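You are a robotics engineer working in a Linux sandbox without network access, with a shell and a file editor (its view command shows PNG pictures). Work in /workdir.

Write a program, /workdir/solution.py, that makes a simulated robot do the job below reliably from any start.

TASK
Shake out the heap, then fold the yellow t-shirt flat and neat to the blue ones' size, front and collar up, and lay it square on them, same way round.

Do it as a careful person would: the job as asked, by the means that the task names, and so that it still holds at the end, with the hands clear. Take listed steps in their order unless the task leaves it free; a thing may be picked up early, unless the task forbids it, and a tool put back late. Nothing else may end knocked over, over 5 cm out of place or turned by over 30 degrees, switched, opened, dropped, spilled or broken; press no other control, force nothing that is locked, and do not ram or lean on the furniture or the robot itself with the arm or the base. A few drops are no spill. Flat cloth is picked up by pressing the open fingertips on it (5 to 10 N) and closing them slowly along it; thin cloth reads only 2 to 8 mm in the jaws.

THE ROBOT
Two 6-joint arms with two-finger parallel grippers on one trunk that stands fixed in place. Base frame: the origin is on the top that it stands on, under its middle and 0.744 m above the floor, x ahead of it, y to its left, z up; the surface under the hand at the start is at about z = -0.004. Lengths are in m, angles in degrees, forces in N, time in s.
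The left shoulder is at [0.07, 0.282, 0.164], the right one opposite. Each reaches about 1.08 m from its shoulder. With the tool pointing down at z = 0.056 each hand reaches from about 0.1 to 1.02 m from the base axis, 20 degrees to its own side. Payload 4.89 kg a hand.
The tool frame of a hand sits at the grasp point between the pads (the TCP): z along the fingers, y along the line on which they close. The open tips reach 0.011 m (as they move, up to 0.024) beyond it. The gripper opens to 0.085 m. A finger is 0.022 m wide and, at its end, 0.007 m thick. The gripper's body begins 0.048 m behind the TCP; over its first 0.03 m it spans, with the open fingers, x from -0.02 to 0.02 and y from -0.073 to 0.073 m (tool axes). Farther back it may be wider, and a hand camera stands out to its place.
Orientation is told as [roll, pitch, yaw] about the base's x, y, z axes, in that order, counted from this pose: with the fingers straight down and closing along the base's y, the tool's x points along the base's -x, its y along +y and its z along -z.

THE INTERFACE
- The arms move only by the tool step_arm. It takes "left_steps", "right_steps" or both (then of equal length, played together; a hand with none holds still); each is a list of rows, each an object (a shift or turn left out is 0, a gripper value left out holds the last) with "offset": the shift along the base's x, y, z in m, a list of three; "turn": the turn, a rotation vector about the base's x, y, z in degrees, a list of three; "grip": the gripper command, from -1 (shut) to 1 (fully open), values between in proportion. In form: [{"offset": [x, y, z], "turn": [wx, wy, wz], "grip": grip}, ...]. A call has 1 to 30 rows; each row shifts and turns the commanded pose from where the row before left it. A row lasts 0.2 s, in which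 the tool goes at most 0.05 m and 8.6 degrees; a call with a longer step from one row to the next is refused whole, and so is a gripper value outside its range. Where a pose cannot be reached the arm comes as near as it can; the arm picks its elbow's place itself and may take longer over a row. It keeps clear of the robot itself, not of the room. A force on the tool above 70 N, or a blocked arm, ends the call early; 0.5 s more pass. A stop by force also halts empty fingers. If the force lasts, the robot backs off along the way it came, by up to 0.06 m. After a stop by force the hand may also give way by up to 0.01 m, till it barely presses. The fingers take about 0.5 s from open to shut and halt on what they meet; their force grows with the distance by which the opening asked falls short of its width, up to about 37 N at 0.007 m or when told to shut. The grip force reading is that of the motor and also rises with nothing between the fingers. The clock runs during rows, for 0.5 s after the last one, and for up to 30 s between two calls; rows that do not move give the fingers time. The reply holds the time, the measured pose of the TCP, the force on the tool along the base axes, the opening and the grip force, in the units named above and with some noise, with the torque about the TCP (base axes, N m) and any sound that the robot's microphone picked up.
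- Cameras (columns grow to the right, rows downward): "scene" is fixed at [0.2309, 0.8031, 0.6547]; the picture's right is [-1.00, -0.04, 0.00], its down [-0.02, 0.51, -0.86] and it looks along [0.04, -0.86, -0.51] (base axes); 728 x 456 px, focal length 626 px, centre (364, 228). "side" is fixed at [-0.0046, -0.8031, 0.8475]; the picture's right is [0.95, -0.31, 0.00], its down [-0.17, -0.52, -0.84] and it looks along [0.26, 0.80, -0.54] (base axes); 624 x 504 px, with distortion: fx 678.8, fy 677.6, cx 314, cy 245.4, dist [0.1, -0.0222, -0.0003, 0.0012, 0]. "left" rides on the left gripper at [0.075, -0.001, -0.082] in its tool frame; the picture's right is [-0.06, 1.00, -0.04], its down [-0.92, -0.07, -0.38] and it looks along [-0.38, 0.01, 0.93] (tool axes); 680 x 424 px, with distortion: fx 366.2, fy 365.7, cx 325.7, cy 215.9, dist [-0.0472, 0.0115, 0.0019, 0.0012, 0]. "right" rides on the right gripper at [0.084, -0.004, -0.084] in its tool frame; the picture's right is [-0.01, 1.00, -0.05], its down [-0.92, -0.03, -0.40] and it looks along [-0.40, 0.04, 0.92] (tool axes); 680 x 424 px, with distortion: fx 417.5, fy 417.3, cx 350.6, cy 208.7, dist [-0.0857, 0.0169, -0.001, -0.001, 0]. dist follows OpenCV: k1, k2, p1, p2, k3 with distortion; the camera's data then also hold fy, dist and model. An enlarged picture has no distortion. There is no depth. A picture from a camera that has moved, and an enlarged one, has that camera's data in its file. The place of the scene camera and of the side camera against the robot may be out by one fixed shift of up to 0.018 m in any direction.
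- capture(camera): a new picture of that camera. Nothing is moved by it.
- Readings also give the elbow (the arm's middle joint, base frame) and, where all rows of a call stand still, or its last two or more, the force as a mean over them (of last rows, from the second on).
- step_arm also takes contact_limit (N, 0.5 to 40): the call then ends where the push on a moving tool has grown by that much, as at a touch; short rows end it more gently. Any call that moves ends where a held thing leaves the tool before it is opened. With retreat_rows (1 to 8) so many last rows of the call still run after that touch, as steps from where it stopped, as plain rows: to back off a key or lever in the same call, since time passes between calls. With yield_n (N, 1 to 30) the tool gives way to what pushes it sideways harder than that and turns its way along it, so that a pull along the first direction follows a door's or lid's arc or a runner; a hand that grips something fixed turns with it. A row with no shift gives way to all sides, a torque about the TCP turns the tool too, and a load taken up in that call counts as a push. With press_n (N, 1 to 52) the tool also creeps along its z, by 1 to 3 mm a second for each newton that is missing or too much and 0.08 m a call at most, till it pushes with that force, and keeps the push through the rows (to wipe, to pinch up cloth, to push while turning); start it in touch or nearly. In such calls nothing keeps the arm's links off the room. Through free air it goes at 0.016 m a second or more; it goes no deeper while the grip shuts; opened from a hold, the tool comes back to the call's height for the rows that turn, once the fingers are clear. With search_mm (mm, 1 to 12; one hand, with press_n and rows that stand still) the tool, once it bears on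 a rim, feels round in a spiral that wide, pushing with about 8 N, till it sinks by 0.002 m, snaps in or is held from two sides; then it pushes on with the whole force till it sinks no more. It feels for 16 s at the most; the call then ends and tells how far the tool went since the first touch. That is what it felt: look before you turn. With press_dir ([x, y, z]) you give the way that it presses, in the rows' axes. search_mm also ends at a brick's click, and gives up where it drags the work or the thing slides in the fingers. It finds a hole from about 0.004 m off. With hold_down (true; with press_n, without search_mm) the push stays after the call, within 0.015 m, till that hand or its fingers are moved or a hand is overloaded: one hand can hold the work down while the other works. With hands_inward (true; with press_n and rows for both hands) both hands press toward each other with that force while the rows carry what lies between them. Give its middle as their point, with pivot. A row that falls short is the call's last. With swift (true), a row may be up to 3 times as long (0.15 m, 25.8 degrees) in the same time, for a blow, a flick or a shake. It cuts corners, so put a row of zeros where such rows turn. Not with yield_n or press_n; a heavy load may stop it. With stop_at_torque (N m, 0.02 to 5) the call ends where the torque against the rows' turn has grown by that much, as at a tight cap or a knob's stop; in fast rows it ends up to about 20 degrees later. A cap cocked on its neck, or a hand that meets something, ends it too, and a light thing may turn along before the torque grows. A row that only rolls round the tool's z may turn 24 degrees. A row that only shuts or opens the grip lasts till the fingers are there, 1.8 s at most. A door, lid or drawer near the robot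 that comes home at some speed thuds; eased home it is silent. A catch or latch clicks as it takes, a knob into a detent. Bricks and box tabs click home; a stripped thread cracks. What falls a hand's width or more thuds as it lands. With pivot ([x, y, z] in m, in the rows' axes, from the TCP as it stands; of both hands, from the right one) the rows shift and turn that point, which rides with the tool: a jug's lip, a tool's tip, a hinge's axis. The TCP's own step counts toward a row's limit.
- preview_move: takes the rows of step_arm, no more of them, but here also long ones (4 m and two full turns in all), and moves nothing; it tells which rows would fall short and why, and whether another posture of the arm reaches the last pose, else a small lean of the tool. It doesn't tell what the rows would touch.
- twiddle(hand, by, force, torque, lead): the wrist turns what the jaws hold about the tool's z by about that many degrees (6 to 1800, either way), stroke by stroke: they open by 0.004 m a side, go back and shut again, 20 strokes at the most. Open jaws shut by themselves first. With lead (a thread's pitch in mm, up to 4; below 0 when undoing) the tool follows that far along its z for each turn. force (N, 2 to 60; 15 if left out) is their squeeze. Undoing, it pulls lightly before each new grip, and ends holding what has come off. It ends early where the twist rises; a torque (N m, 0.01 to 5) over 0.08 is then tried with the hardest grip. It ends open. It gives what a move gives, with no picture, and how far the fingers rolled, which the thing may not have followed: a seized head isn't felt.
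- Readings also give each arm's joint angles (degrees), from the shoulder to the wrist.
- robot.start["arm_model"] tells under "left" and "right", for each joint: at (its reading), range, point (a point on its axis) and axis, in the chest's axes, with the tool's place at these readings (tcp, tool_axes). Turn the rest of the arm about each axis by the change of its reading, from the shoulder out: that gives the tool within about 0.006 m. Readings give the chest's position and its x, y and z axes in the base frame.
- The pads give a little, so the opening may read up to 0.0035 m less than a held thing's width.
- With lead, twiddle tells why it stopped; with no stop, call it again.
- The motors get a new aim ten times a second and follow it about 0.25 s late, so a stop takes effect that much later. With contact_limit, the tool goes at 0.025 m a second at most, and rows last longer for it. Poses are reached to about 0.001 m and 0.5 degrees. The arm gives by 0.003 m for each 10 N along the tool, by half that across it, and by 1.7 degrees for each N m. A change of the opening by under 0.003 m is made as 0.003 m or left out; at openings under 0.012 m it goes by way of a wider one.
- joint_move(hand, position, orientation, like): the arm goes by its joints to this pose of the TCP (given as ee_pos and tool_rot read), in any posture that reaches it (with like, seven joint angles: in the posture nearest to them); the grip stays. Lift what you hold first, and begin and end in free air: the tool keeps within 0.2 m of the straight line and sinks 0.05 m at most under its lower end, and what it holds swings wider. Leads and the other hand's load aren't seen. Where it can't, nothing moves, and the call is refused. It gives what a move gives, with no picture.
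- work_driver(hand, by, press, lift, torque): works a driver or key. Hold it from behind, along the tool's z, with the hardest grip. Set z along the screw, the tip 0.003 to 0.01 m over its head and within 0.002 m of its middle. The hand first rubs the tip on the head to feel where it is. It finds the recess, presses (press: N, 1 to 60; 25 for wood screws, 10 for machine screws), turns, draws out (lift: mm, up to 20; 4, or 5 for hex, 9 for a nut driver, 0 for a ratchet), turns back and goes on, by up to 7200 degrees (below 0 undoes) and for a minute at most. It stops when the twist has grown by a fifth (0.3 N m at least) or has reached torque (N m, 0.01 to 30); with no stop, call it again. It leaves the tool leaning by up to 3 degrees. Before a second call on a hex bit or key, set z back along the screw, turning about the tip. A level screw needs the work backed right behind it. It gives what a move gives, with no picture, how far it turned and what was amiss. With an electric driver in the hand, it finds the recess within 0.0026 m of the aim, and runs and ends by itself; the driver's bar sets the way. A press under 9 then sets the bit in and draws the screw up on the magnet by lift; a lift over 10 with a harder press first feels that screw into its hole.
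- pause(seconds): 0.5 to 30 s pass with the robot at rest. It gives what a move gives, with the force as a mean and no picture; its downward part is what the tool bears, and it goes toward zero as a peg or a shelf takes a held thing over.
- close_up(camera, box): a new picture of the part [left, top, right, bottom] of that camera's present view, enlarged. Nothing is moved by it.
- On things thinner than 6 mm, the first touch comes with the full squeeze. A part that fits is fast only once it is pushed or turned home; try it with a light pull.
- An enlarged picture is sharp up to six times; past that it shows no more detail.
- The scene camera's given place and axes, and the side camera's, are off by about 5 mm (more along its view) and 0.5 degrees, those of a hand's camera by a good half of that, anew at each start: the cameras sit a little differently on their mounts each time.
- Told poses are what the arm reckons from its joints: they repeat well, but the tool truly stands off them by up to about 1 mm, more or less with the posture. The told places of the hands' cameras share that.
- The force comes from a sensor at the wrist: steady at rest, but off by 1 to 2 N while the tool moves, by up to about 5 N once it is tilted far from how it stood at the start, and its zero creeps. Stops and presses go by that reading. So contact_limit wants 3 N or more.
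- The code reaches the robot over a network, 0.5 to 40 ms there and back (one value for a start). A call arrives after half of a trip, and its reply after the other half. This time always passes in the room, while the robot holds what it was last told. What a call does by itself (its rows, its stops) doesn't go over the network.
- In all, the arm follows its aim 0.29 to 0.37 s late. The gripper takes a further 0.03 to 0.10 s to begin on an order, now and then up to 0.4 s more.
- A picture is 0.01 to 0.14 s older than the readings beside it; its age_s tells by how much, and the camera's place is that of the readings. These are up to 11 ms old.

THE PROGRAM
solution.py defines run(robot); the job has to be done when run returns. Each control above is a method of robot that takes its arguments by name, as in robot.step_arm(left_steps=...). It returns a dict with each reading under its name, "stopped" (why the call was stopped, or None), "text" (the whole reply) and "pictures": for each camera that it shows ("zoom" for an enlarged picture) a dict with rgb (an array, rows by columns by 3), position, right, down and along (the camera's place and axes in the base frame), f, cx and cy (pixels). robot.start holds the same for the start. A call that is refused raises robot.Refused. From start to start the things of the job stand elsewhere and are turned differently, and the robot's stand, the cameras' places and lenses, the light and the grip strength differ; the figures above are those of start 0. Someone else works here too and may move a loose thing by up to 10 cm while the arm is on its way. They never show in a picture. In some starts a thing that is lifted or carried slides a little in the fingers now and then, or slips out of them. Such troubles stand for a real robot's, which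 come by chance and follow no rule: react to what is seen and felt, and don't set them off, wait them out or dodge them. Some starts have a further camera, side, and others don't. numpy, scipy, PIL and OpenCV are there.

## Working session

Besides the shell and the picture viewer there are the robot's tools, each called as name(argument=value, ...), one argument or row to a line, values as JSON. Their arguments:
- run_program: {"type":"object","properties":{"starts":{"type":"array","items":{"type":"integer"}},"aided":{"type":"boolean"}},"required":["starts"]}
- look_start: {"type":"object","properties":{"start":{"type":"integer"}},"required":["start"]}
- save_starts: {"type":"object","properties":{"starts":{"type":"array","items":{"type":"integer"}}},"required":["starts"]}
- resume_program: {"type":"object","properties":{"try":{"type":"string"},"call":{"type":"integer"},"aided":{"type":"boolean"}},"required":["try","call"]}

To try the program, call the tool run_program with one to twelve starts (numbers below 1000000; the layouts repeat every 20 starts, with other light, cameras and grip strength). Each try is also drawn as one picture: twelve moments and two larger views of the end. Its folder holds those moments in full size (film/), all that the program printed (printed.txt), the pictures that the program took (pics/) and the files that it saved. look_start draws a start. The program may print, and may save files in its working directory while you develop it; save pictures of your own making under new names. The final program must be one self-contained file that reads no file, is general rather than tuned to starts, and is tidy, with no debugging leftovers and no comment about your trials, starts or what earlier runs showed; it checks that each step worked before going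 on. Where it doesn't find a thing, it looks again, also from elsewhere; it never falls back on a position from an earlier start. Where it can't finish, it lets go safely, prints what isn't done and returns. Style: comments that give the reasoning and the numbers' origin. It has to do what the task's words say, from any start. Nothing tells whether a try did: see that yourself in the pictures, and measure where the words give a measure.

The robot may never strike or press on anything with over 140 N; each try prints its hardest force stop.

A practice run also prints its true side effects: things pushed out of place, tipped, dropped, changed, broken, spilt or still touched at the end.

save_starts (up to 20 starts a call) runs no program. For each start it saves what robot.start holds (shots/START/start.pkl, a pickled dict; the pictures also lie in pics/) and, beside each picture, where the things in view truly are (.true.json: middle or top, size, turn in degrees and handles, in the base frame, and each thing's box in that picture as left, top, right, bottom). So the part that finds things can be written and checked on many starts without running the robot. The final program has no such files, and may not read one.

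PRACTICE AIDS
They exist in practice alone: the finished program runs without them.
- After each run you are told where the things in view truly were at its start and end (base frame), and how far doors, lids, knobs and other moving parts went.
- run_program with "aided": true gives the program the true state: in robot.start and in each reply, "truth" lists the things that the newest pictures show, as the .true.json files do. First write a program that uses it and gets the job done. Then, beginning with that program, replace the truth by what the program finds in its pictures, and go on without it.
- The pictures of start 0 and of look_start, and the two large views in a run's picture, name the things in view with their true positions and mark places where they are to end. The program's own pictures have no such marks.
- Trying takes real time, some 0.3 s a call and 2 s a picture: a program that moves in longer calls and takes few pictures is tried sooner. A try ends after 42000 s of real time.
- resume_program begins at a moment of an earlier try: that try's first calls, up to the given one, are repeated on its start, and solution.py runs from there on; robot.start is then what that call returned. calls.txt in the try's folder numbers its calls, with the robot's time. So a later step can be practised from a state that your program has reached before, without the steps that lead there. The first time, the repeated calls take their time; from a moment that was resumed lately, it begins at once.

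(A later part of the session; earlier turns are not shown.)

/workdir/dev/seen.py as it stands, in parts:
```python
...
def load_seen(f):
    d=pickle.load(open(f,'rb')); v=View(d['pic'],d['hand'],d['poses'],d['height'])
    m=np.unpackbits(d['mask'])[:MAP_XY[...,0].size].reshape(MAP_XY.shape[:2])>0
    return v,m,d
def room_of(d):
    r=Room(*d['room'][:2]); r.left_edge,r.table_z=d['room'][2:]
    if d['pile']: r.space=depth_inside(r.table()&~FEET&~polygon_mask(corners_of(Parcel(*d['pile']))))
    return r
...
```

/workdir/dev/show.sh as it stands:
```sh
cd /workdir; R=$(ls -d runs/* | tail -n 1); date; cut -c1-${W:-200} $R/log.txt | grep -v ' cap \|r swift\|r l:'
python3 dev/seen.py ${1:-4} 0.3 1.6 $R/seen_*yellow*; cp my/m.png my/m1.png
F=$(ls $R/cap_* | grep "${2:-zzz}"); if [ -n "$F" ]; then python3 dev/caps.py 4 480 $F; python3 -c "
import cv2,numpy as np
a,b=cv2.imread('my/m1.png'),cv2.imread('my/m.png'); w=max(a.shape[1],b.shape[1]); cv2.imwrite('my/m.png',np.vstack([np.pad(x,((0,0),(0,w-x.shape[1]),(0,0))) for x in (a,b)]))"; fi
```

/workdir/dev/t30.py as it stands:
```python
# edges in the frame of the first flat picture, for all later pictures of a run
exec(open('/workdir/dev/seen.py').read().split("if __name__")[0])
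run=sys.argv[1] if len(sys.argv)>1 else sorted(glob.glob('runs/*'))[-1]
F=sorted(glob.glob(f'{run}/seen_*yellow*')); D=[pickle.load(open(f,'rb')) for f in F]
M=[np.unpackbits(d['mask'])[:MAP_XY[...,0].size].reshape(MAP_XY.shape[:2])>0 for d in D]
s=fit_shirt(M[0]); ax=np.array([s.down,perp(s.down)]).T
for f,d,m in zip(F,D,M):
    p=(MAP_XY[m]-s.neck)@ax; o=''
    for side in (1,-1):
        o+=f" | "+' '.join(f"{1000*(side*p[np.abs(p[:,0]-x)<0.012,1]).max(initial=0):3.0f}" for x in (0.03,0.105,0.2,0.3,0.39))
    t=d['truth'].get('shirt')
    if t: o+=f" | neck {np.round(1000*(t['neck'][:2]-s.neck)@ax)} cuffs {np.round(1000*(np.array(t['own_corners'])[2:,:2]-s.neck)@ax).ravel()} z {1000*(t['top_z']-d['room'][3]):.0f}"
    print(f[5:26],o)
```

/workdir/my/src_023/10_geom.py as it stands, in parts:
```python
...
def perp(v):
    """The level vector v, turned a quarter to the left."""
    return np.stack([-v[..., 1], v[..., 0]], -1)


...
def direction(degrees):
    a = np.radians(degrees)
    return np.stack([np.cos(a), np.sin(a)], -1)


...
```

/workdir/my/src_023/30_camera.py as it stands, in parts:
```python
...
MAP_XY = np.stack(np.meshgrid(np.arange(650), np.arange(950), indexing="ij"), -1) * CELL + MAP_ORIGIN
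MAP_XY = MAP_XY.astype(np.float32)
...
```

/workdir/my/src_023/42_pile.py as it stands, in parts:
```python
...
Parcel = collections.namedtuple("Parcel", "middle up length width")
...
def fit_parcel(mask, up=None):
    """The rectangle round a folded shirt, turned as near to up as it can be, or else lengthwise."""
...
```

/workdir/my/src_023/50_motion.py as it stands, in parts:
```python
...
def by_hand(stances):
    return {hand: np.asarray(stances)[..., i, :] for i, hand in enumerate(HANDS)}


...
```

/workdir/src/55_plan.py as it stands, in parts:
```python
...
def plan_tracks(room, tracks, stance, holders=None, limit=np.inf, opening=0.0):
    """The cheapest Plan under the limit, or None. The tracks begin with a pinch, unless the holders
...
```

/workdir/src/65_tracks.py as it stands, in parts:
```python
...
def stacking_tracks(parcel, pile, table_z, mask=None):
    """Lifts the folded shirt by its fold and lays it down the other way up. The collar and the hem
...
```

```bash
cd /workdir && W=170 sh dev/show.sh 3 obl; python3 dev/t30.py; cat my/t20.txt; cp my/m.png my/m2.png; python3 dev/ends.py runs/029_start92
```

```text
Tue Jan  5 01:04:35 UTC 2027
[    4  133.8 #5] >> fold [[0.311, -0.073], [0.429, 0.903], 1.021, '<(168,)>', '<(168,)>']
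[   38  141.5 #8] == pinch True cpu 0.0
[  126  160.8 #18] == pinch True cpu 0.0
[  177  173.7 #24] == folded_square [[0.406, 0.119], [-0.423, -0.906], 0.439, 0.171] cpu 0.0
[  219  182.1 #29] == pinch True cpu 0.0
[  278  190.4 #33] == crease_area 0.0 cpu 0.0
[  278  190.4 #33] == folded_square [[0.353, 0.003], [-0.415, -0.91], 0.222, 0.174] cpu 0.0
[  278  190.4 #33] == fold ['<(650, 950)>', [[0.353, 0.003], [-0.415, -0.91], 0.222, 0.174]] cpu 1.7
[  278  190.4 #33] >> stack [[0.353, 0.003], [-0.415, -0.91], 0.222, 0.174]
[  280  192.6 #35] == fit_pile [[0.435, -0.25], [0.924, -0.383], 0.209, 0.174] cpu 0.1
[  336  200.3 #40] == pinch True cpu 0.0
[  522  211.4 #43] == stack None cpu 0.4
[  525  212.9 #45] == folded_square [[0.417, -0.239], [0.951, -0.309], 0.211, 0.174] cpu 0.0
[  525  212.9 #45] !! check_on_pile Failed("the shirt's edges are off those of the pile")
[  530  218.3 #49] EXC Traceback (most recent call last):
  File "solution.py", line 1690, in run
    G.get('dev_run', _run)(robot)
    ~~~~~~~~~~~~~~~~~~~~~~^^^^^^^
  File "solution.py", line 1727, in dev_run
    check_on_pile(*b.find_the_shirt(PILE_HEIGHT + 0.015), b.pile)
    ~~~~~~~~~~~~~^^^^^^^^^^^^^^^^^^^^^^^^^^^^^^^^^^^^^^^^^^^^^^^^
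  File "solution.py", line 1666, in g
    try: r = f(*a, **k)
             ~^^^^^^^^^
  File "solution.py", line 620, in check_on_pile
    raise Failed("the shirt's edges are off those of the pile")
<run_path>.Failed: the shirt's edges are off those of the pile

[  530  218.3 #49] END
029_start92/seen_005_  | 169 211 162 163 161 | 165 220 164 164 165 | neck [4. 9.] cuffs [ 111. -176.  113.  183.] z 34
029_start92/seen_014_  |  80  83  84  89  87 | 168 214 153 151 150 | neck [ 6. 10.] cuffs [ 113. -177.  114.  -81.] z 35
029_start92/seen_024_  |  78  79  81  85  82 |  87  89  89  88  88 | neck [8. 8.] cuffs [110.  46. 123. -60.] z 30
029_start92/seen_033_  |  78  81  82   0   0 |  93  91  91   0   0 | neck [9. 6.] cuffs [102.  44. 120. -65.] z 42
029_start92/seen_045_  |   0   0   0   0   0 |   0   0   0   0   0 | neck [ -83. -269.] cuffs [ -51. -169. -166. -174.] z 77
0 pile [ 0.31 -0.33] -16 cpu 17 n 69 | 38 [ 0.33 -0.08] 60 gap 0.080 [4, 27, 4, 1] [1. 1. 1. 1.] | 38 [ 0.31 -0.12] 60 gap 0.089 [6, 27, 2, 1] [1. 1. 1. 1.]
1 pile [ 0.37 -0.07] -36 cpu 11 n 9 | 109 [0.1  0.23] -3 gap -0.031 [99, 4, 15, 17] [0. 1. 1. 1.] | 109 [0.09 0.24] -9 gap -0.036 [99, 4, 13, 18] [0.  1.  0.8 0.5]
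2 pile [ 0.47 -0.37] -33 cpu 13 n 79 | 10 [0.22 0.  ] 8 gap 0.052 [3, 4, 1, 1] [1. 1. 1. 1.] | 10 [0.21 0.  ] 6 gap 0.053 [3, 4, 1, 1] [1. 1. 1. 1.]
3 pile [ 0.4  -0.35] 4 cpu 13 n 41 | 22 [ 0.38 -0.22] 98 gap 0.029 [10, 6, 2, 2] [1. 1. 1. 1.] | 22 [ 0.36 -0.22] 100 gap 0.033 [11, 6, 2, 2] [1. 1. 1. 1.]
4 pile [ 0.29 -0.27] 12 cpu 16 n 22 | 70 [0.25 0.29] -85 gap 0.040 [30, 22, 3, 2] [1. 1. 1. 1.] | 70 [0.23 0.28] -84 gap 0.033 [33, 22, 2, 2] [0.4 1.  1.  1. ]
5 pile [ 0.47 -0.17] 6 cpu 12 n 29 | 23 [0.23 0.15] -11 gap -0.005 [11, 2, 1, 1] [1.  1.  1.  0.9] | 25 [ 0.4  -0.02] 81 gap 0.045 [8, 2, 3, 3] [1.  1.  1.  0.9]
6 pile [ 0.39 -0.26] 38 cpu 12 n 50 | 25 [ 0.34 -0.05] 67 gap 0.047 [6, 5, 9, 2] [1. 1. 1. 1.] | 27 [ 0.36 -0.05] 65 gap 0.044 [11, 5, 2, 4] [1.  1.  1.  0.8]
7 pile [ 0.37 -0.41] -10 cpu 13 n 73 | 17 [0.2  0.01] 3 gap 0.074 [3, 10, 1, 1] [1. 1. 1. 1.] | 17 [ 0.2  -0.01] 4 gap 0.059 [3, 10, 1, 1] [1.  1.  1.  0.9]
8 pile [ 0.44 -0.32] 56 cpu 11 n 3 | 37 [ 0.36 -0.24] 105 gap -0.025 [10, 4, 4, 3] [1.  1.  1.  0.9] | 55 [ 0.35 -0.2 ] 107 gap 0.009 [11, 4, 4, 2] [1. 1. 1. 1.]
9 pile [ 0.4  -0.25] 14 cpu 12 n 51 | 23 [ 0.34 -0.08] 70 gap 0.039 [5, 2, 8, 2] [1. 1. 1. 1.] | 25 [0.19 0.12] -11 gap 0.044 [13, 2, 1, 2] [1. 1. 1. 1.]
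10 pile [ 0.36 -0.43] -23 cpu 13 n 75 | 19 [0.22 0.03] -9 gap 0.056 [3, 12, 1, 1] [1. 1. 1. 1.] | 19 [ 0.19 -0.02] -5 gap 0.031 [3, 12, 2, 1] [1.  1.  1.  0.9]
11 pile [ 0.54 -0.22] -16 cpu 12 n 48 | 17 [0.21 0.03] 13 gap 0.031 [4, 4, 2, 2] [1. 1. 1. 1.] | 18 [0.2  0.04] 13 gap 0.041 [4, 4, 2, 2] [1. 1. 1. 1.]
12 pile [ 0.44 -0.25] -23 cpu 14 n 58 | 28 [ 0.29 -0.07] 63 gap 0.031 [6, 4, 11, 2] [1. 1. 1. 1.] | 28 [ 0.32 -0.08] 66 gap 0.029 [6, 4, 11, 2] [1.  1.  1.  0.9]
13 pile [ 0.32 -0.26] -20 cpu 15 n 48 | 24 [ 0.34 -0.14] 65 gap 0.021 [6, 12, 2, 1] [1. 1. 1. 1.] | 24 [ 0.37 -0.12] 70 gap 0.049 [4, 16, 2, 1] [1. 1. 1. 1.]
14 pile [ 0.32 -0.22] -87 cpu 14 n 46 | 38 [ 0.26 -0.03] 64 gap 0.046 [11, 5, 12, 5] [1. 1. 1. 1.] | 38 [ 0.25 -0.03] 60 gap 0.032 [16, 5, 17, 3] [1. 1. 1. 1.]
15 pile [ 0.43 -0.26] 59 cpu 12 n 59 | 20 [0.2  0.08] -2 gap 0.029 [8, 4, 1, 1] [1. 1. 1. 1.] | 20 [0.2  0.05] 2 gap 0.017 [5, 4, 1, 1] [1. 1. 1. 1.]
16 pile [ 0.2 -0.2] -98 cpu 12 n 30 | 32 [ 0.32 -0.04] 66 gap 0.060 [3, 7, 12, 2] [1. 1. 1. 1.] | 33 [ 0.32 -0.06] 69 gap 0.039 [3, 7, 17, 2] [1.  1.  0.9 0.9]
17 pile [ 0.32 -0.34] -21 cpu 14 n 80 | 27 [ 0.34 -0.14] 61 gap 0.067 [6, 18, 2, 1] [1. 1. 1. 1.] | 27 [ 0.33 -0.14] 59 gap 0.064 [6, 18, 2, 1] [1. 1. 1. 1.]
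18 pile [ 0.31 -0.19] -1 cpu 13 n 36 | 29 [ 0.34 -0.08] 72 gap 0.001 [6, 4, 9, 1] [1. 1. 1. 1.] | 31 [ 0.3  -0.02] 58 gap 0.036 [6, 4, 12, 4] [1.  1.  1.  0.9]
19 pile [ 0.23 -0.18] -17 cpu 16 n 37 | 60 [ 0.26 -0.05] 58 gap 0.027 [20, 19, 14, 3] [1. 1. 1. 1.] | 60 [ 0.22 -0.04] 53 gap 0.028 [20, 19, 12, 4] [1. 1. 1. 1.]
029_start92/seen_045_y mid [-0.021  0.003] turn 4.5 dsize [ 0.002 -0.   ] corner 0.028 fill 0.95 print [-0.144 -0.015] thick 0.036 neck [0.081 0.02 ] hem [0.083 0.085] cen [-0.033  0.005]
```

View /workdir/my/m2.png

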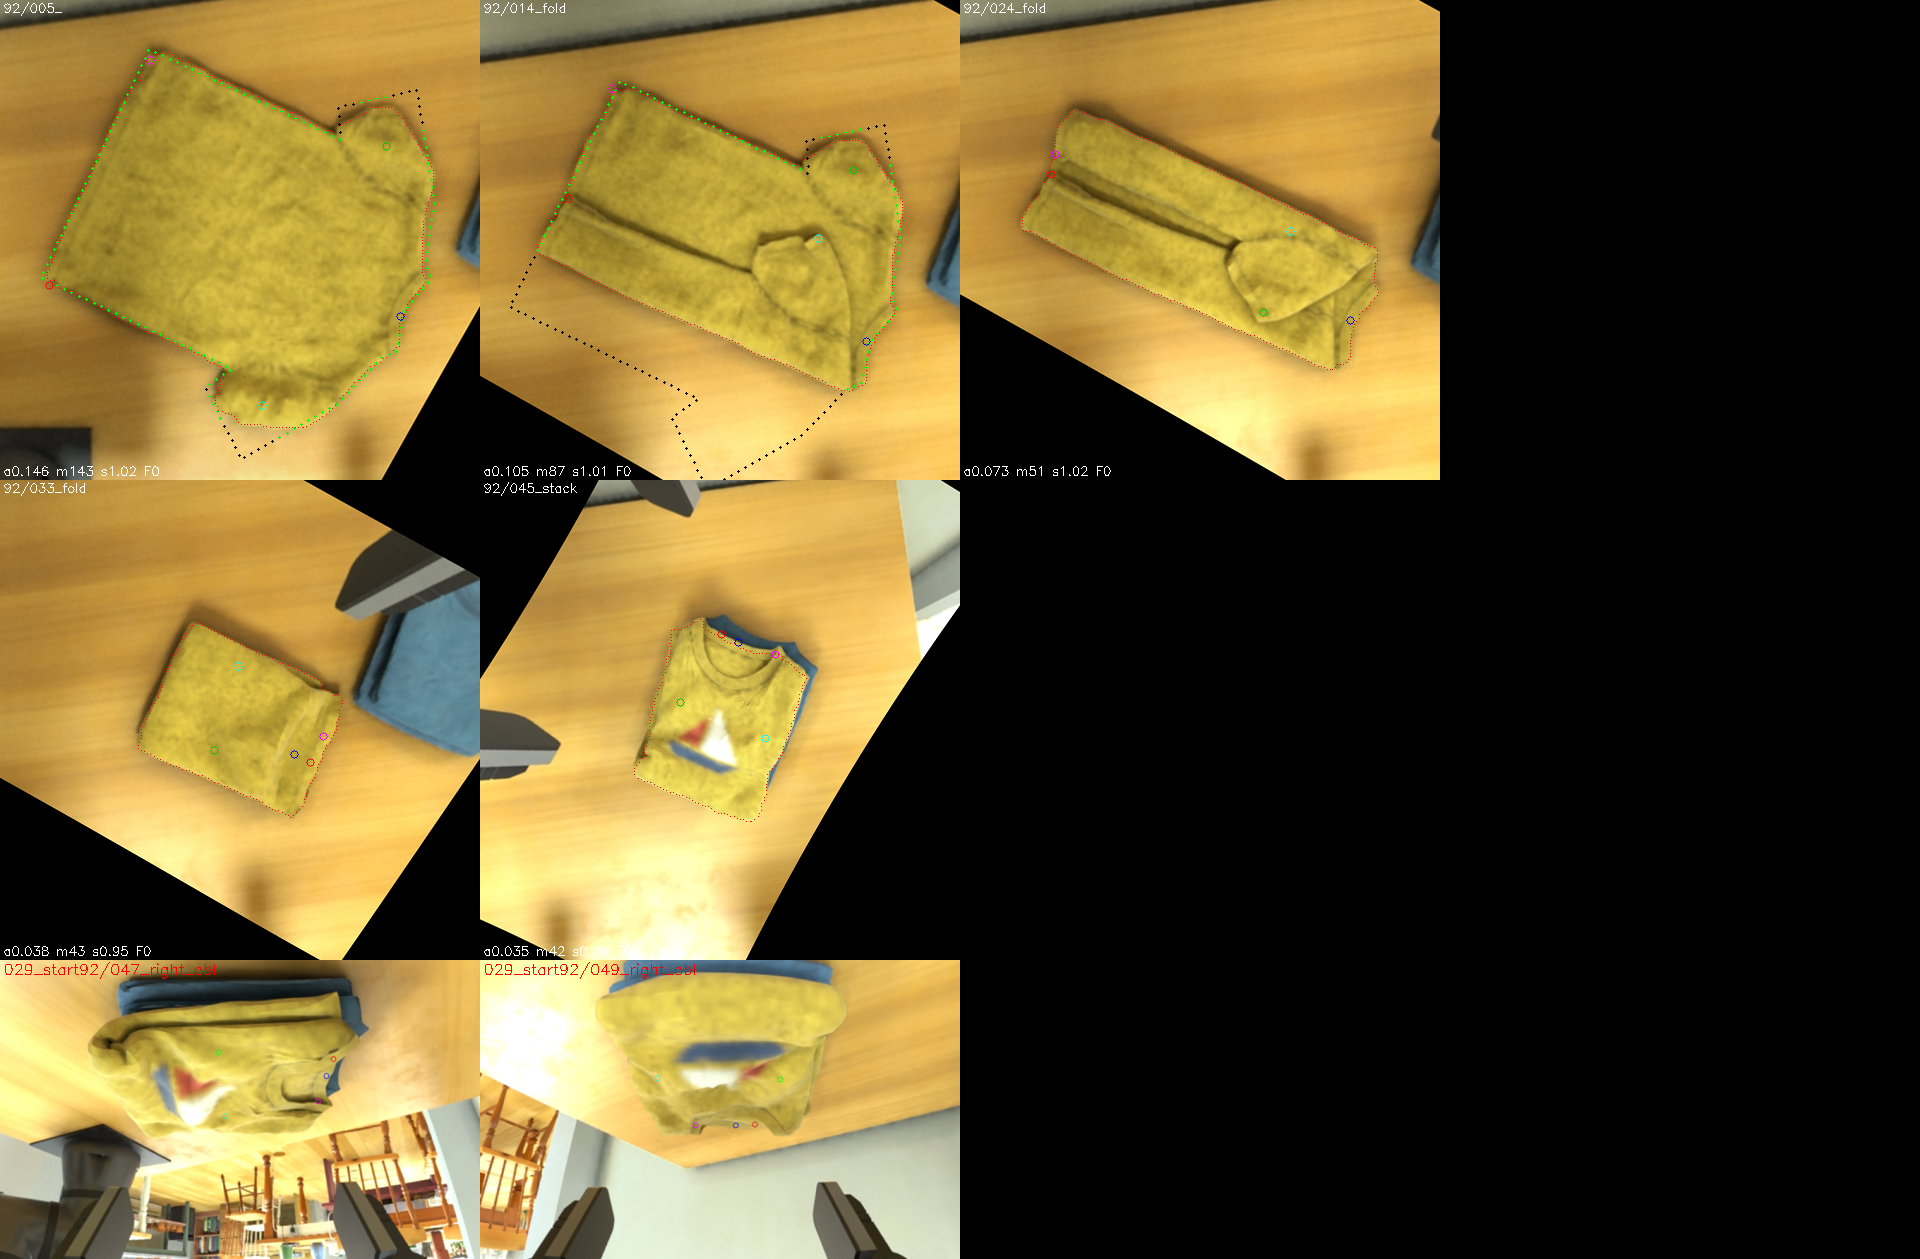

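```bash
cd /workdir && grep -n '#3[5-9]\|#4[0-4]' runs/029_start92/log.txt | cut -c1-330; ls runs/029_start92 runs/029_start92/film; cat dev/t25.py; python3 dev/ends.py runs/023_start*
```

```text
43:[  280  192.6 #35]   cap right stack [[0.3, -0.082, 0.005], [0.333, -0.098, -0.001], [0.315, 0.038, 0.006], [0.421, 0.008, 0.014]] [0.31, -0.062, -0.003] 0.25 0.037
44:[  280  192.6 #35] == fit_pile [[0.435, -0.25], [0.924, -0.383], 0.209, 0.174] cpu 0.1
45:[  282  195.5 #36]   10r swift=True l:[0.3263,0.129,0.0707] F[-0.9,-0.2,0.7] o55.2 r:[0.4597,0.078,0.0721] F[0.3,-0.1,-0.6] o54.7
46:[  290  196.8 #37]   3r l:[0.3312,0.126,0.0234] F[-0.5,0.0,6.1] o55.6 r:[0.4582,0.0735,0.0228] F[0.4,-0.8,0.5] o55.2
47:[  299  197.7 #38]   1r l:[0.3311,0.1261,0.0234] F[-0.3,-0.2,6.2] o55.6 r:[0.4582,0.0735,0.0222] F[1.0,-0.9,0.5] o55.2
48:[  308  198.6 #39]   1r l:[0.3311,0.1261,0.0234] F[-0.4,0.0,6.2] o55.6 r:[0.458,0.0736,0.0213] F[0.5,-1.5,3.1] o55.2
49:[  336  200.3 #40]   5r l:[0.322,0.1032,0.0282] F[1.1,1.3,6.3] o8.0 r:[0.4487,0.0526,0.0267] F[1.4,3.5,12.7] o8.0
50:[  336  200.3 #40] == pinch True cpu 0.0
51:[  416  205.3 #41]   17r swift=True l:[0.5881,-0.2359,0.2904] F[-1.5,-0.5,-0.4] o7.6 r:[0.5413,-0.3643,0.2851] F[1.1,1.3,-0.7] o6.9
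52:[  497  209.5 #42]   13r l:[0.388,-0.1543,0.0805] F[-1.4,-0.6,1.6] o7.6 r:[0.3409,-0.2815,0.076] F[1.4,0.5,0.1] o6.9
53:[  522  211.4 #43]   5r l:[0.3617,-0.1378,0.1266] F[-1.2,-0.4,-0.4] o60.1 r:[0.3174,-0.272,0.1211] F[1.3,0.3,0.1] o60.1
54:[  522  211.4 #43] == stack None cpu 0.4
55:[  524  212.9 #44]   4r swift=True l:[0.1977,0.0448,0.2515] F[-0.1,-0.3,0.4] o60.1 r:[0.4691,-0.2047,0.3741] F[0.3,-1.3,-1.0] o85.3
runs/029_start92:
calls.txt
cap_002_left_.pkl
cap_003_right_.pkl
cap_005_left_.pkl
cap_014_left_fold.pkl
cap_024_left_fold.pkl
cap_033_left_fold.pkl
cap_035_right_stack.pkl
cap_045_right_stack.pkl
cap_047_right_obl.pkl
cap_049_right_obl.pkl
film
film.png
log.txt
pics
printed.txt
seen_005_yellow_.pkl
seen_014_yellow_fold.pkl
seen_024_yellow_fold.pkl
seen_033_yellow_fold.pkl
seen_035_blue_stack.pkl
seen_045_yellow_stack.pkl
solution.py
start.pkl

runs/029_start92/film:
00_132s.png
01_139s.png
02_149s.png
03_149s.png
04_158s.png
05_168s.png
06_177s.png
07_188s.png
08_198s.png
09_198s.png
10_209s.png
11_218s.png
exec(open('/workdir/dev/seen.py').read().split("if __name__")[0])
for run in sorted(sys.argv[1:]):
    A=sorted(glob.glob(f'{run}/seen_*'))
    for i,f in enumerate(A):
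        d=pickle.load(open(f,'rb'))
        if 'yellow_stack' not in f or d['height']<0.03: continue
        P=Parcel(*d['pile']); Y=[g for g in A[:i] if 'yellow' in g]; fo=[g for g in Y if 'yellow_fold' in g][-1]; fl=[g for g in Y if 'lay_flat' in g][-1]
        s=fit_shirt(load_seen(fl)[1]); parcel=fit_parcel(load_seen(fo)[1],-s.down); m=load_seen(Y[-1])[1]; room=room_of(d)
        tr=stacking_tracks(parcel,P,room.table_z,m); plan=plan_tracks(room,tr,pickle.load(open(A[i-1],'rb'))['stance'])
        print(f[5:27],round(plan.cost,1),'turn',round(tr[0,-1,3]-tr[0,0,3]),'bites',np.round(2*np.linalg.norm(tr[:,1,:2]-tr[:,0,:2],axis=1)-0.016,3),'parcel',round(parcel.length,3),round(parcel.width,3),'dw',round(fit_parcel(load_seen(f)[1],P.up).width-parcel.width,3))
        for h,t in zip(plan.hands,tr):
            st=by_hand(plan.stances)[h][1:-1]; sw=direction(t[:,3]); print('   ',h[0],'side',np.round(np.vecdot(st[:,4:],sw)).astype(int)[1:],'ahead',np.round(np.vecdot(st[:,4:],perp(sw))).astype(int)[1:])
023_start80/seen_171_y mid [-0.005 -0.008] turn 1.5 dsize [0.004 0.006] corner 0.014 fill 0.96 print [-0.123 -0.014] thick 0.039 neck [ 0.097 -0.001] hem [0.083 0.064] cen [-0.018 -0.011]
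023_start81/seen_151_y mid [0.019 0.001] turn -2.5 dsize [0.002 0.039] corner 0.025 fill 0.9 print [-0.136 -0.026] thick 0.037 neck [ 0.119 -0.042] hem [0.105 0.11 ] cen [ 0.014 -0.009]
023_start82/seen_097_y mid [ 0.011 -0.014] turn -2.5 dsize [0.011 0.027] corner 0.032 fill 0.94 print [-0.133 -0.005] thick 0.035 neck [ 0.12  -0.013] hem [0.087 0.085] cen [-0.004 -0.007]
023_start82/seen_181_y mid [-0.007 -0.001] turn -2.0 dsize [0.005 0.01 ] corner 0.013 fill 0.94 print [-0.129 -0.006] thick 0.039 neck [ 0.097 -0.005] hem [0.089 0.083] cen [-0.015  0.003]
023_start83/seen_099_y mid [-0.001 -0.008] turn 3.0 dsize [0.012 0.032] corner 0.029 fill 0.92 print [-0.163 -0.018] thick 0.035 neck [0.103 0.002] hem [0.083 0.087] cen [-0.016 -0.003]
023_start83/seen_172_y mid [ 0.007 -0.009] turn 3.5 dsize [0.004 0.034] corner 0.033 fill 0.91 print [-0.135 -0.016] thick 0.034 neck [ 0.104 -0.001] hem [0.092 0.092] cen [-0.006  0.001]
023_start87/seen_088_y mid [0.003 0.003] turn 3.0 dsize [0.019 0.004] corner 0.017 fill 0.94 print [-0.136 -0.013] thick 0.046 neck [0.115 0.013] hem [0.056 0.081] cen [-0.013  0.005]
023_start89/seen_160_y mid [-0.002  0.002] turn 0.5 dsize [0.006 0.012] corner 0.008 fill 0.97 print [-0.14  -0.017] thick 0.033 neck [0.101 0.002] hem [0.09  0.083] cen [-0.011  0.005]
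023_start92/seen_093_y mid [-0.008  0.006] turn 6.0 dsize [ 0.007 -0.002] corner 0.02 fill 0.95 print [-0.151 -0.013] thick 0.044 neck [0.095 0.032] hem [0.08 0.08] cen [-0.025  0.007]
023_start94/seen_099_y mid [ 0.005 -0.003] turn -1.5 dsize [ 0.014 -0.001] corner 0.015 fill 0.98 print [-0.141 -0.022] thick 0.039 neck [ 0.109 -0.012] hem [0.087 0.095] cen [-0.01   0.001]
023_start96/seen_086_y mid [-0.001  0.003] turn 1.0 dsize [ 0.011 -0.001] corner 0.008 fill 0.95 print [-0.151 -0.011] thick 0.037 neck [0.107 0.003] hem [0.077 0.084] cen [-0.017  0.004]
023_start99/seen_108_y mid [0.005 0.   ] turn -0.5 dsize [ 0.011 -0.006] corner 0.012 fill 0.95 print [-0.128 -0.01 ] thick 0.043 neck [0.109 0.005] hem [0.093 0.052] cen [-0.006  0.   ]
```

View /workdir/runs/029_start92/film.png

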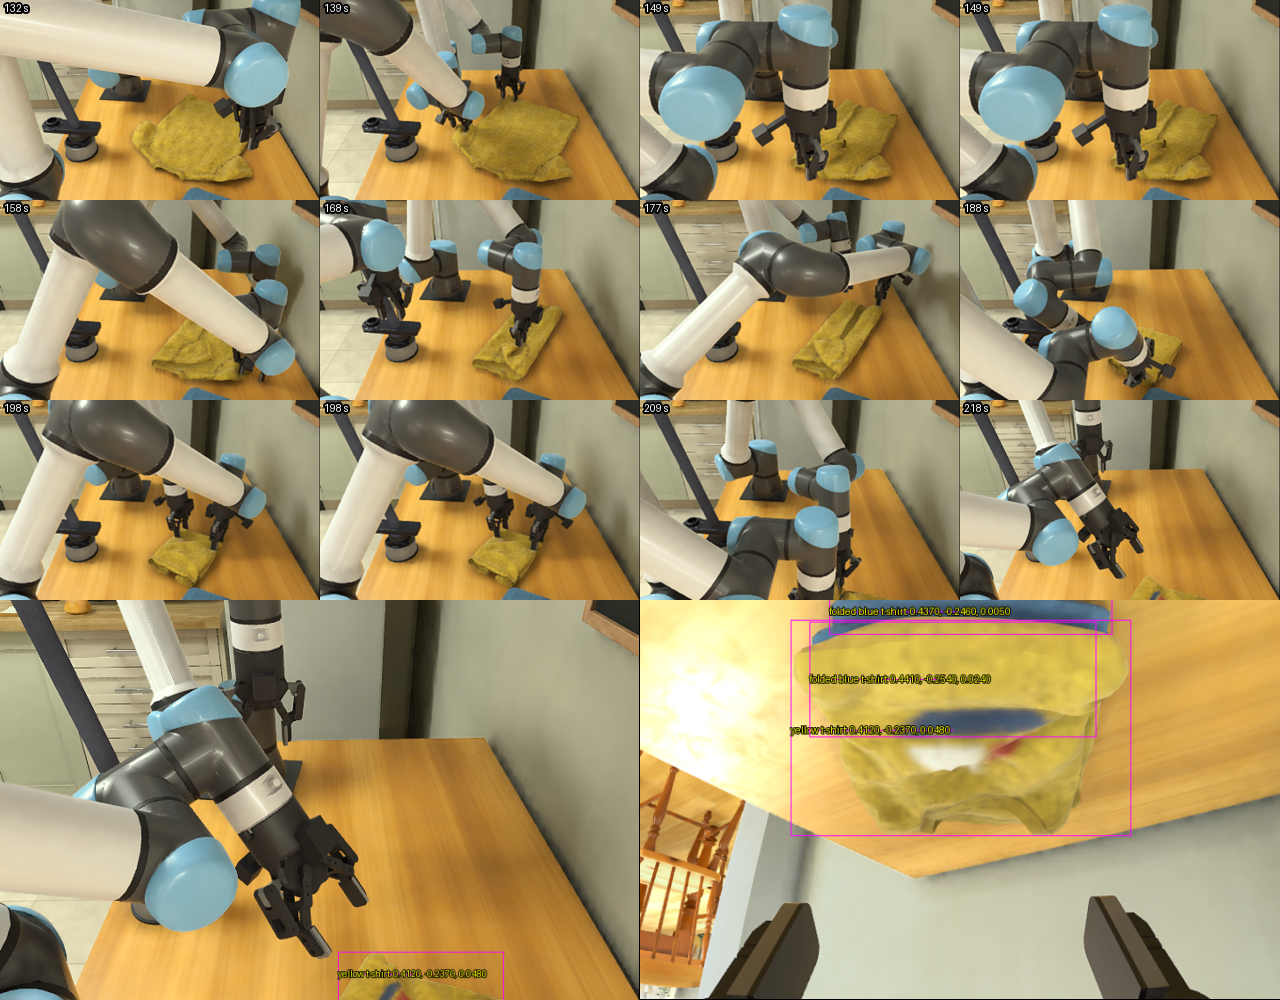

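```bash
cd /workdir && cat > dev/t33.py <<'EOF'
exec(open('/workdir/dev/seen.py').read().split("if __name__")[0])
for run in sorted(sys.argv[1:]):
    A=sorted(glob.glob(f'{run}/seen_*'))
    for i,f in enumerate(A):
        d=pickle.load(open(f,'rb'))
        if 'yellow_stack' not in f or d['height']<0.03: continue
        P=Parcel(*d['pile']); Y=[g for g in A[:i] if 'yellow' in g]; v,m,dd=load_seen(Y[-1]); room=room_of(d)
        t=dd['truth']['shirt']; parcel=fit_parcel(m,np.array(t['neck'][:2])-MAP_XY[m].mean(0))
        tr=stacking_tracks(parcel,P,room.table_z,m); plan=plan_tracks(room,tr,pickle.load(open(A[i-1],'rb'))['stance'])
        ax=np.array([P.up,perp(P.up)]).T; bx=np.array([parcel.up,perp(parcel.up)]).T
        print(f[5:27],round(plan.cost,1),'turn',round(tr[0,-1,3]-tr[0,0,3]),'bites',np.round(2*np.linalg.norm(tr[:,1,:2]-tr[:,0,:2],axis=1)-0.016,3),'parcel',round(parcel.length,3),round(parcel.width,3),'neck',(t['neck'][:2]-parcel.middle)@bx,'hem',(np.array(t['own_corners'])[:2,:2]-parcel.middle)@bx[:,0],'held',(tr[:,1,:2]-parcel.middle)@bx)
        for h,t in zip(plan.hands,tr):
            st=by_hand(plan.stances)[h][1:-1]; sw=direction(t[:,3]); print('   ',h[0],'side',np.round(np.vecdot(st[:,4:],sw)).astype(int)[1:],'ahead',np.round(np.vecdot(st[:,4:],perp(sw))).astype(int)[1:],'tips',((t[-2:,:2]-P.middle)@ax).ravel(),t[-2:,2]-room.table_z)
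        b=d['truth']['pile']; print('   pile true',(np.array(b['centre'][:2])-P.middle)@ax,{k:v for k,v in b.items() if k not in('name','centre')})
EOF
python3 dev/t33.py runs/029_start92 runs/023_start92; diff my/src_023/60_hands.py src/60_hands.py; diff my/src_023/65_tracks.py src/65_tracks.py; diff my/src_023/80_job.py src/80_job.py
```

```text
023_start92/seen_093_y 2.0 turn -88 bites [0.034 0.037] parcel 0.222 0.179 neck [ 0.076 -0.017] hem [0.1   0.095] held [[-0.077  0.069]
 [-0.077 -0.069]]
    r side [10 10 10 10 10 10 10 10 10 10] ahead [  0   0   0   0   0   0 -10 -10   0   0] tips [-0.076 -0.069 -0.101 -0.069] [0.056 0.052]
    l side [0 0 0 0 0 0 0 0 0 0] ahead [  0   0   0   0 -10 -10 -10 -10   0   0] tips [-0.076  0.069 -0.101  0.069] [0.056 0.052]
   pile true [ 0.007 -0.002] {'corners': [[0.488, -0.374, 0.031], [0.558, -0.201, 0.032], [0.361, -0.147, 0.028], [0.309, -0.276, 0.017]], 'top_z': 0.036}
029_start92/seen_045_y 4.2 turn -88 bites [0.035 0.035] parcel 0.222 0.174 neck [ 0.077 -0.012] hem [0.1 0.1] held [[-0.077  0.066]
 [-0.077 -0.066]]
    r side [0 0 0 0 0 0 0 0 0 0] ahead [10 10 10  0  0  0  0  0  0  0] tips [-0.076 -0.066 -0.101 -0.066] [0.056 0.052]
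    l side [-10 -10 -10 -10 -10 -10 -10 -10 -10 -10] ahead [  0   0   0 -10 -10 -10 -10 -10 -10 -10] tips [-0.076  0.066 -0.101  0.066] [0.056 0.052]
   pile true [ 0.007 -0.001] {'corners': [[0.487, -0.374, 0.032], [0.557, -0.201, 0.033], [0.362, -0.148, 0.026], [0.308, -0.277, 0.024]], 'top_z': 0.036}
37d36
<         self.follow([backed_off(at, plan.hands, 0.0, up) for up in (0.022, 0.007, 0.0)])
39,40c38,43
<         deeper = 0.0003 * np.clip(5 + unloaded - self.upward_forces(), 0, 5) * np.isin(HANDS, plan.hands)
<         at[:, 2], shut[:, 2] = at[:, 2] - deeper, shut[:, 2] - deeper
---
>         for heights in ((0.022, 0.007, 0.0), [0.0], [0.0]):
>             self.follow([backed_off(at, plan.hands, 0.0, up) for up in heights])
>             lacking = np.clip(5 + unloaded - self.upward_forces(), 0, 5) * np.isin(HANDS, plan.hands)
>             at[:, 2], shut[:, 2] = at[:, 2] - 0.0003 * lacking, shut[:, 2] - 0.0003 * lacking
>             if lacking.max() < 3:
>                 break
55a59,65
> 
>     def stroke(self, track):
>         """Brushes the fingertips along a track, if a hand can get there."""
>         plan = plan_tracks(self.room, [track], self.stance, opening=RELEASE)
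>         if plan:
>             self.travel(plan.stances[0], 0.09, {plan.hands[0]: RELEASE})
>             self.follow(plan.stances[1:], (0.03, 8.0))
7a8
> BULGE = 0.008  # how far the round of a side fold stands out beyond its line
69,70c70,84
<     line = shirt.neck + (width / 2 - 0.008) * out  # the round of the fold bulges out by this much
<     return [fold_track(Hold(rim, out, BITE), line, -out, table_z, 0.014) for rim in rims]
---
>     return [fold_track(Hold(rim, out, BITE), shirt.neck + (width / 2 - BULGE) * out, -out, table_z, 0.014) for rim in rims]
> 
> 
> def cuff_track(shirt, side, mask, top, width=None):
>     """Strokes out along a sleeve, which turns back a cuff that lies on it. The fingers rise toward
>     the end, or they might drag the shirt along. The mask is that of the flat shirt; with a width,
>     this side has been folded in since."""
>     across = side * perp(shirt.down)
>     # A cuff that has fallen onto the flat shirt points to the armpit, one that was under it to the chest.
>     out = unit(across - (0.25 if width is None else 0.0) * shirt.down)
>     bend = rim_near(mask, on_shirt(shirt, CUFF * [1, side]), out, 0.15)
>     points = bend + np.outer([-0.1, -0.1, -0.025, 0.035], out)
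>     if width is not None:
>         points -= 2 * np.outer((points - shirt.neck) @ across - (width / 2 - BULGE), across)
>     return [pose(xy, top + up, heading(out)) for xy, up in zip(points, (0.045, 0, 0, 0.016))]
178a179,188
>     def fold_side(self, mask, shirt, side, height):
>         """A cuff that is turned over would make a lump. It is stroked out while it lies on top, which
>         is either before the fold or after it. Any lower, the fingers would drag the shirt along."""
>         table_z, width = self.room.table_z, self.pile.width
>         plan = self.pinch_layers(functools.partial(side_fold_tracks, shirt, side, width, table_z), mask, 0.0012)
>         self.finish(plan, 3, FOLD_ROW, 0.04)
>         if not sleeve_is_out(mask, shirt, side):
>             self.stroke(cuff_track(shirt, side, mask, table_z + height, width))
>         return self.find_the_shirt(0.007)[1]
> 
184,187c194,195
<         for side in (1, -1):
<             plan = self.pinch_layers(functools.partial(side_fold_tracks, shirt, side, width, table_z), mask, 0.0015)
<             self.finish(plan, 3, FOLD_ROW)
<             view, mask = self.find_the_shirt(0.007)
---
>         for side, height in ((1, 0.015), (-1, 0.021)):
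>             mask = self.fold_side(mask, shirt, side, height)
```

```bash
cd /workdir && python3 dev/ends.py runs/023_start* runs/029_start92 > /dev/null
```

```text
(no output)
```

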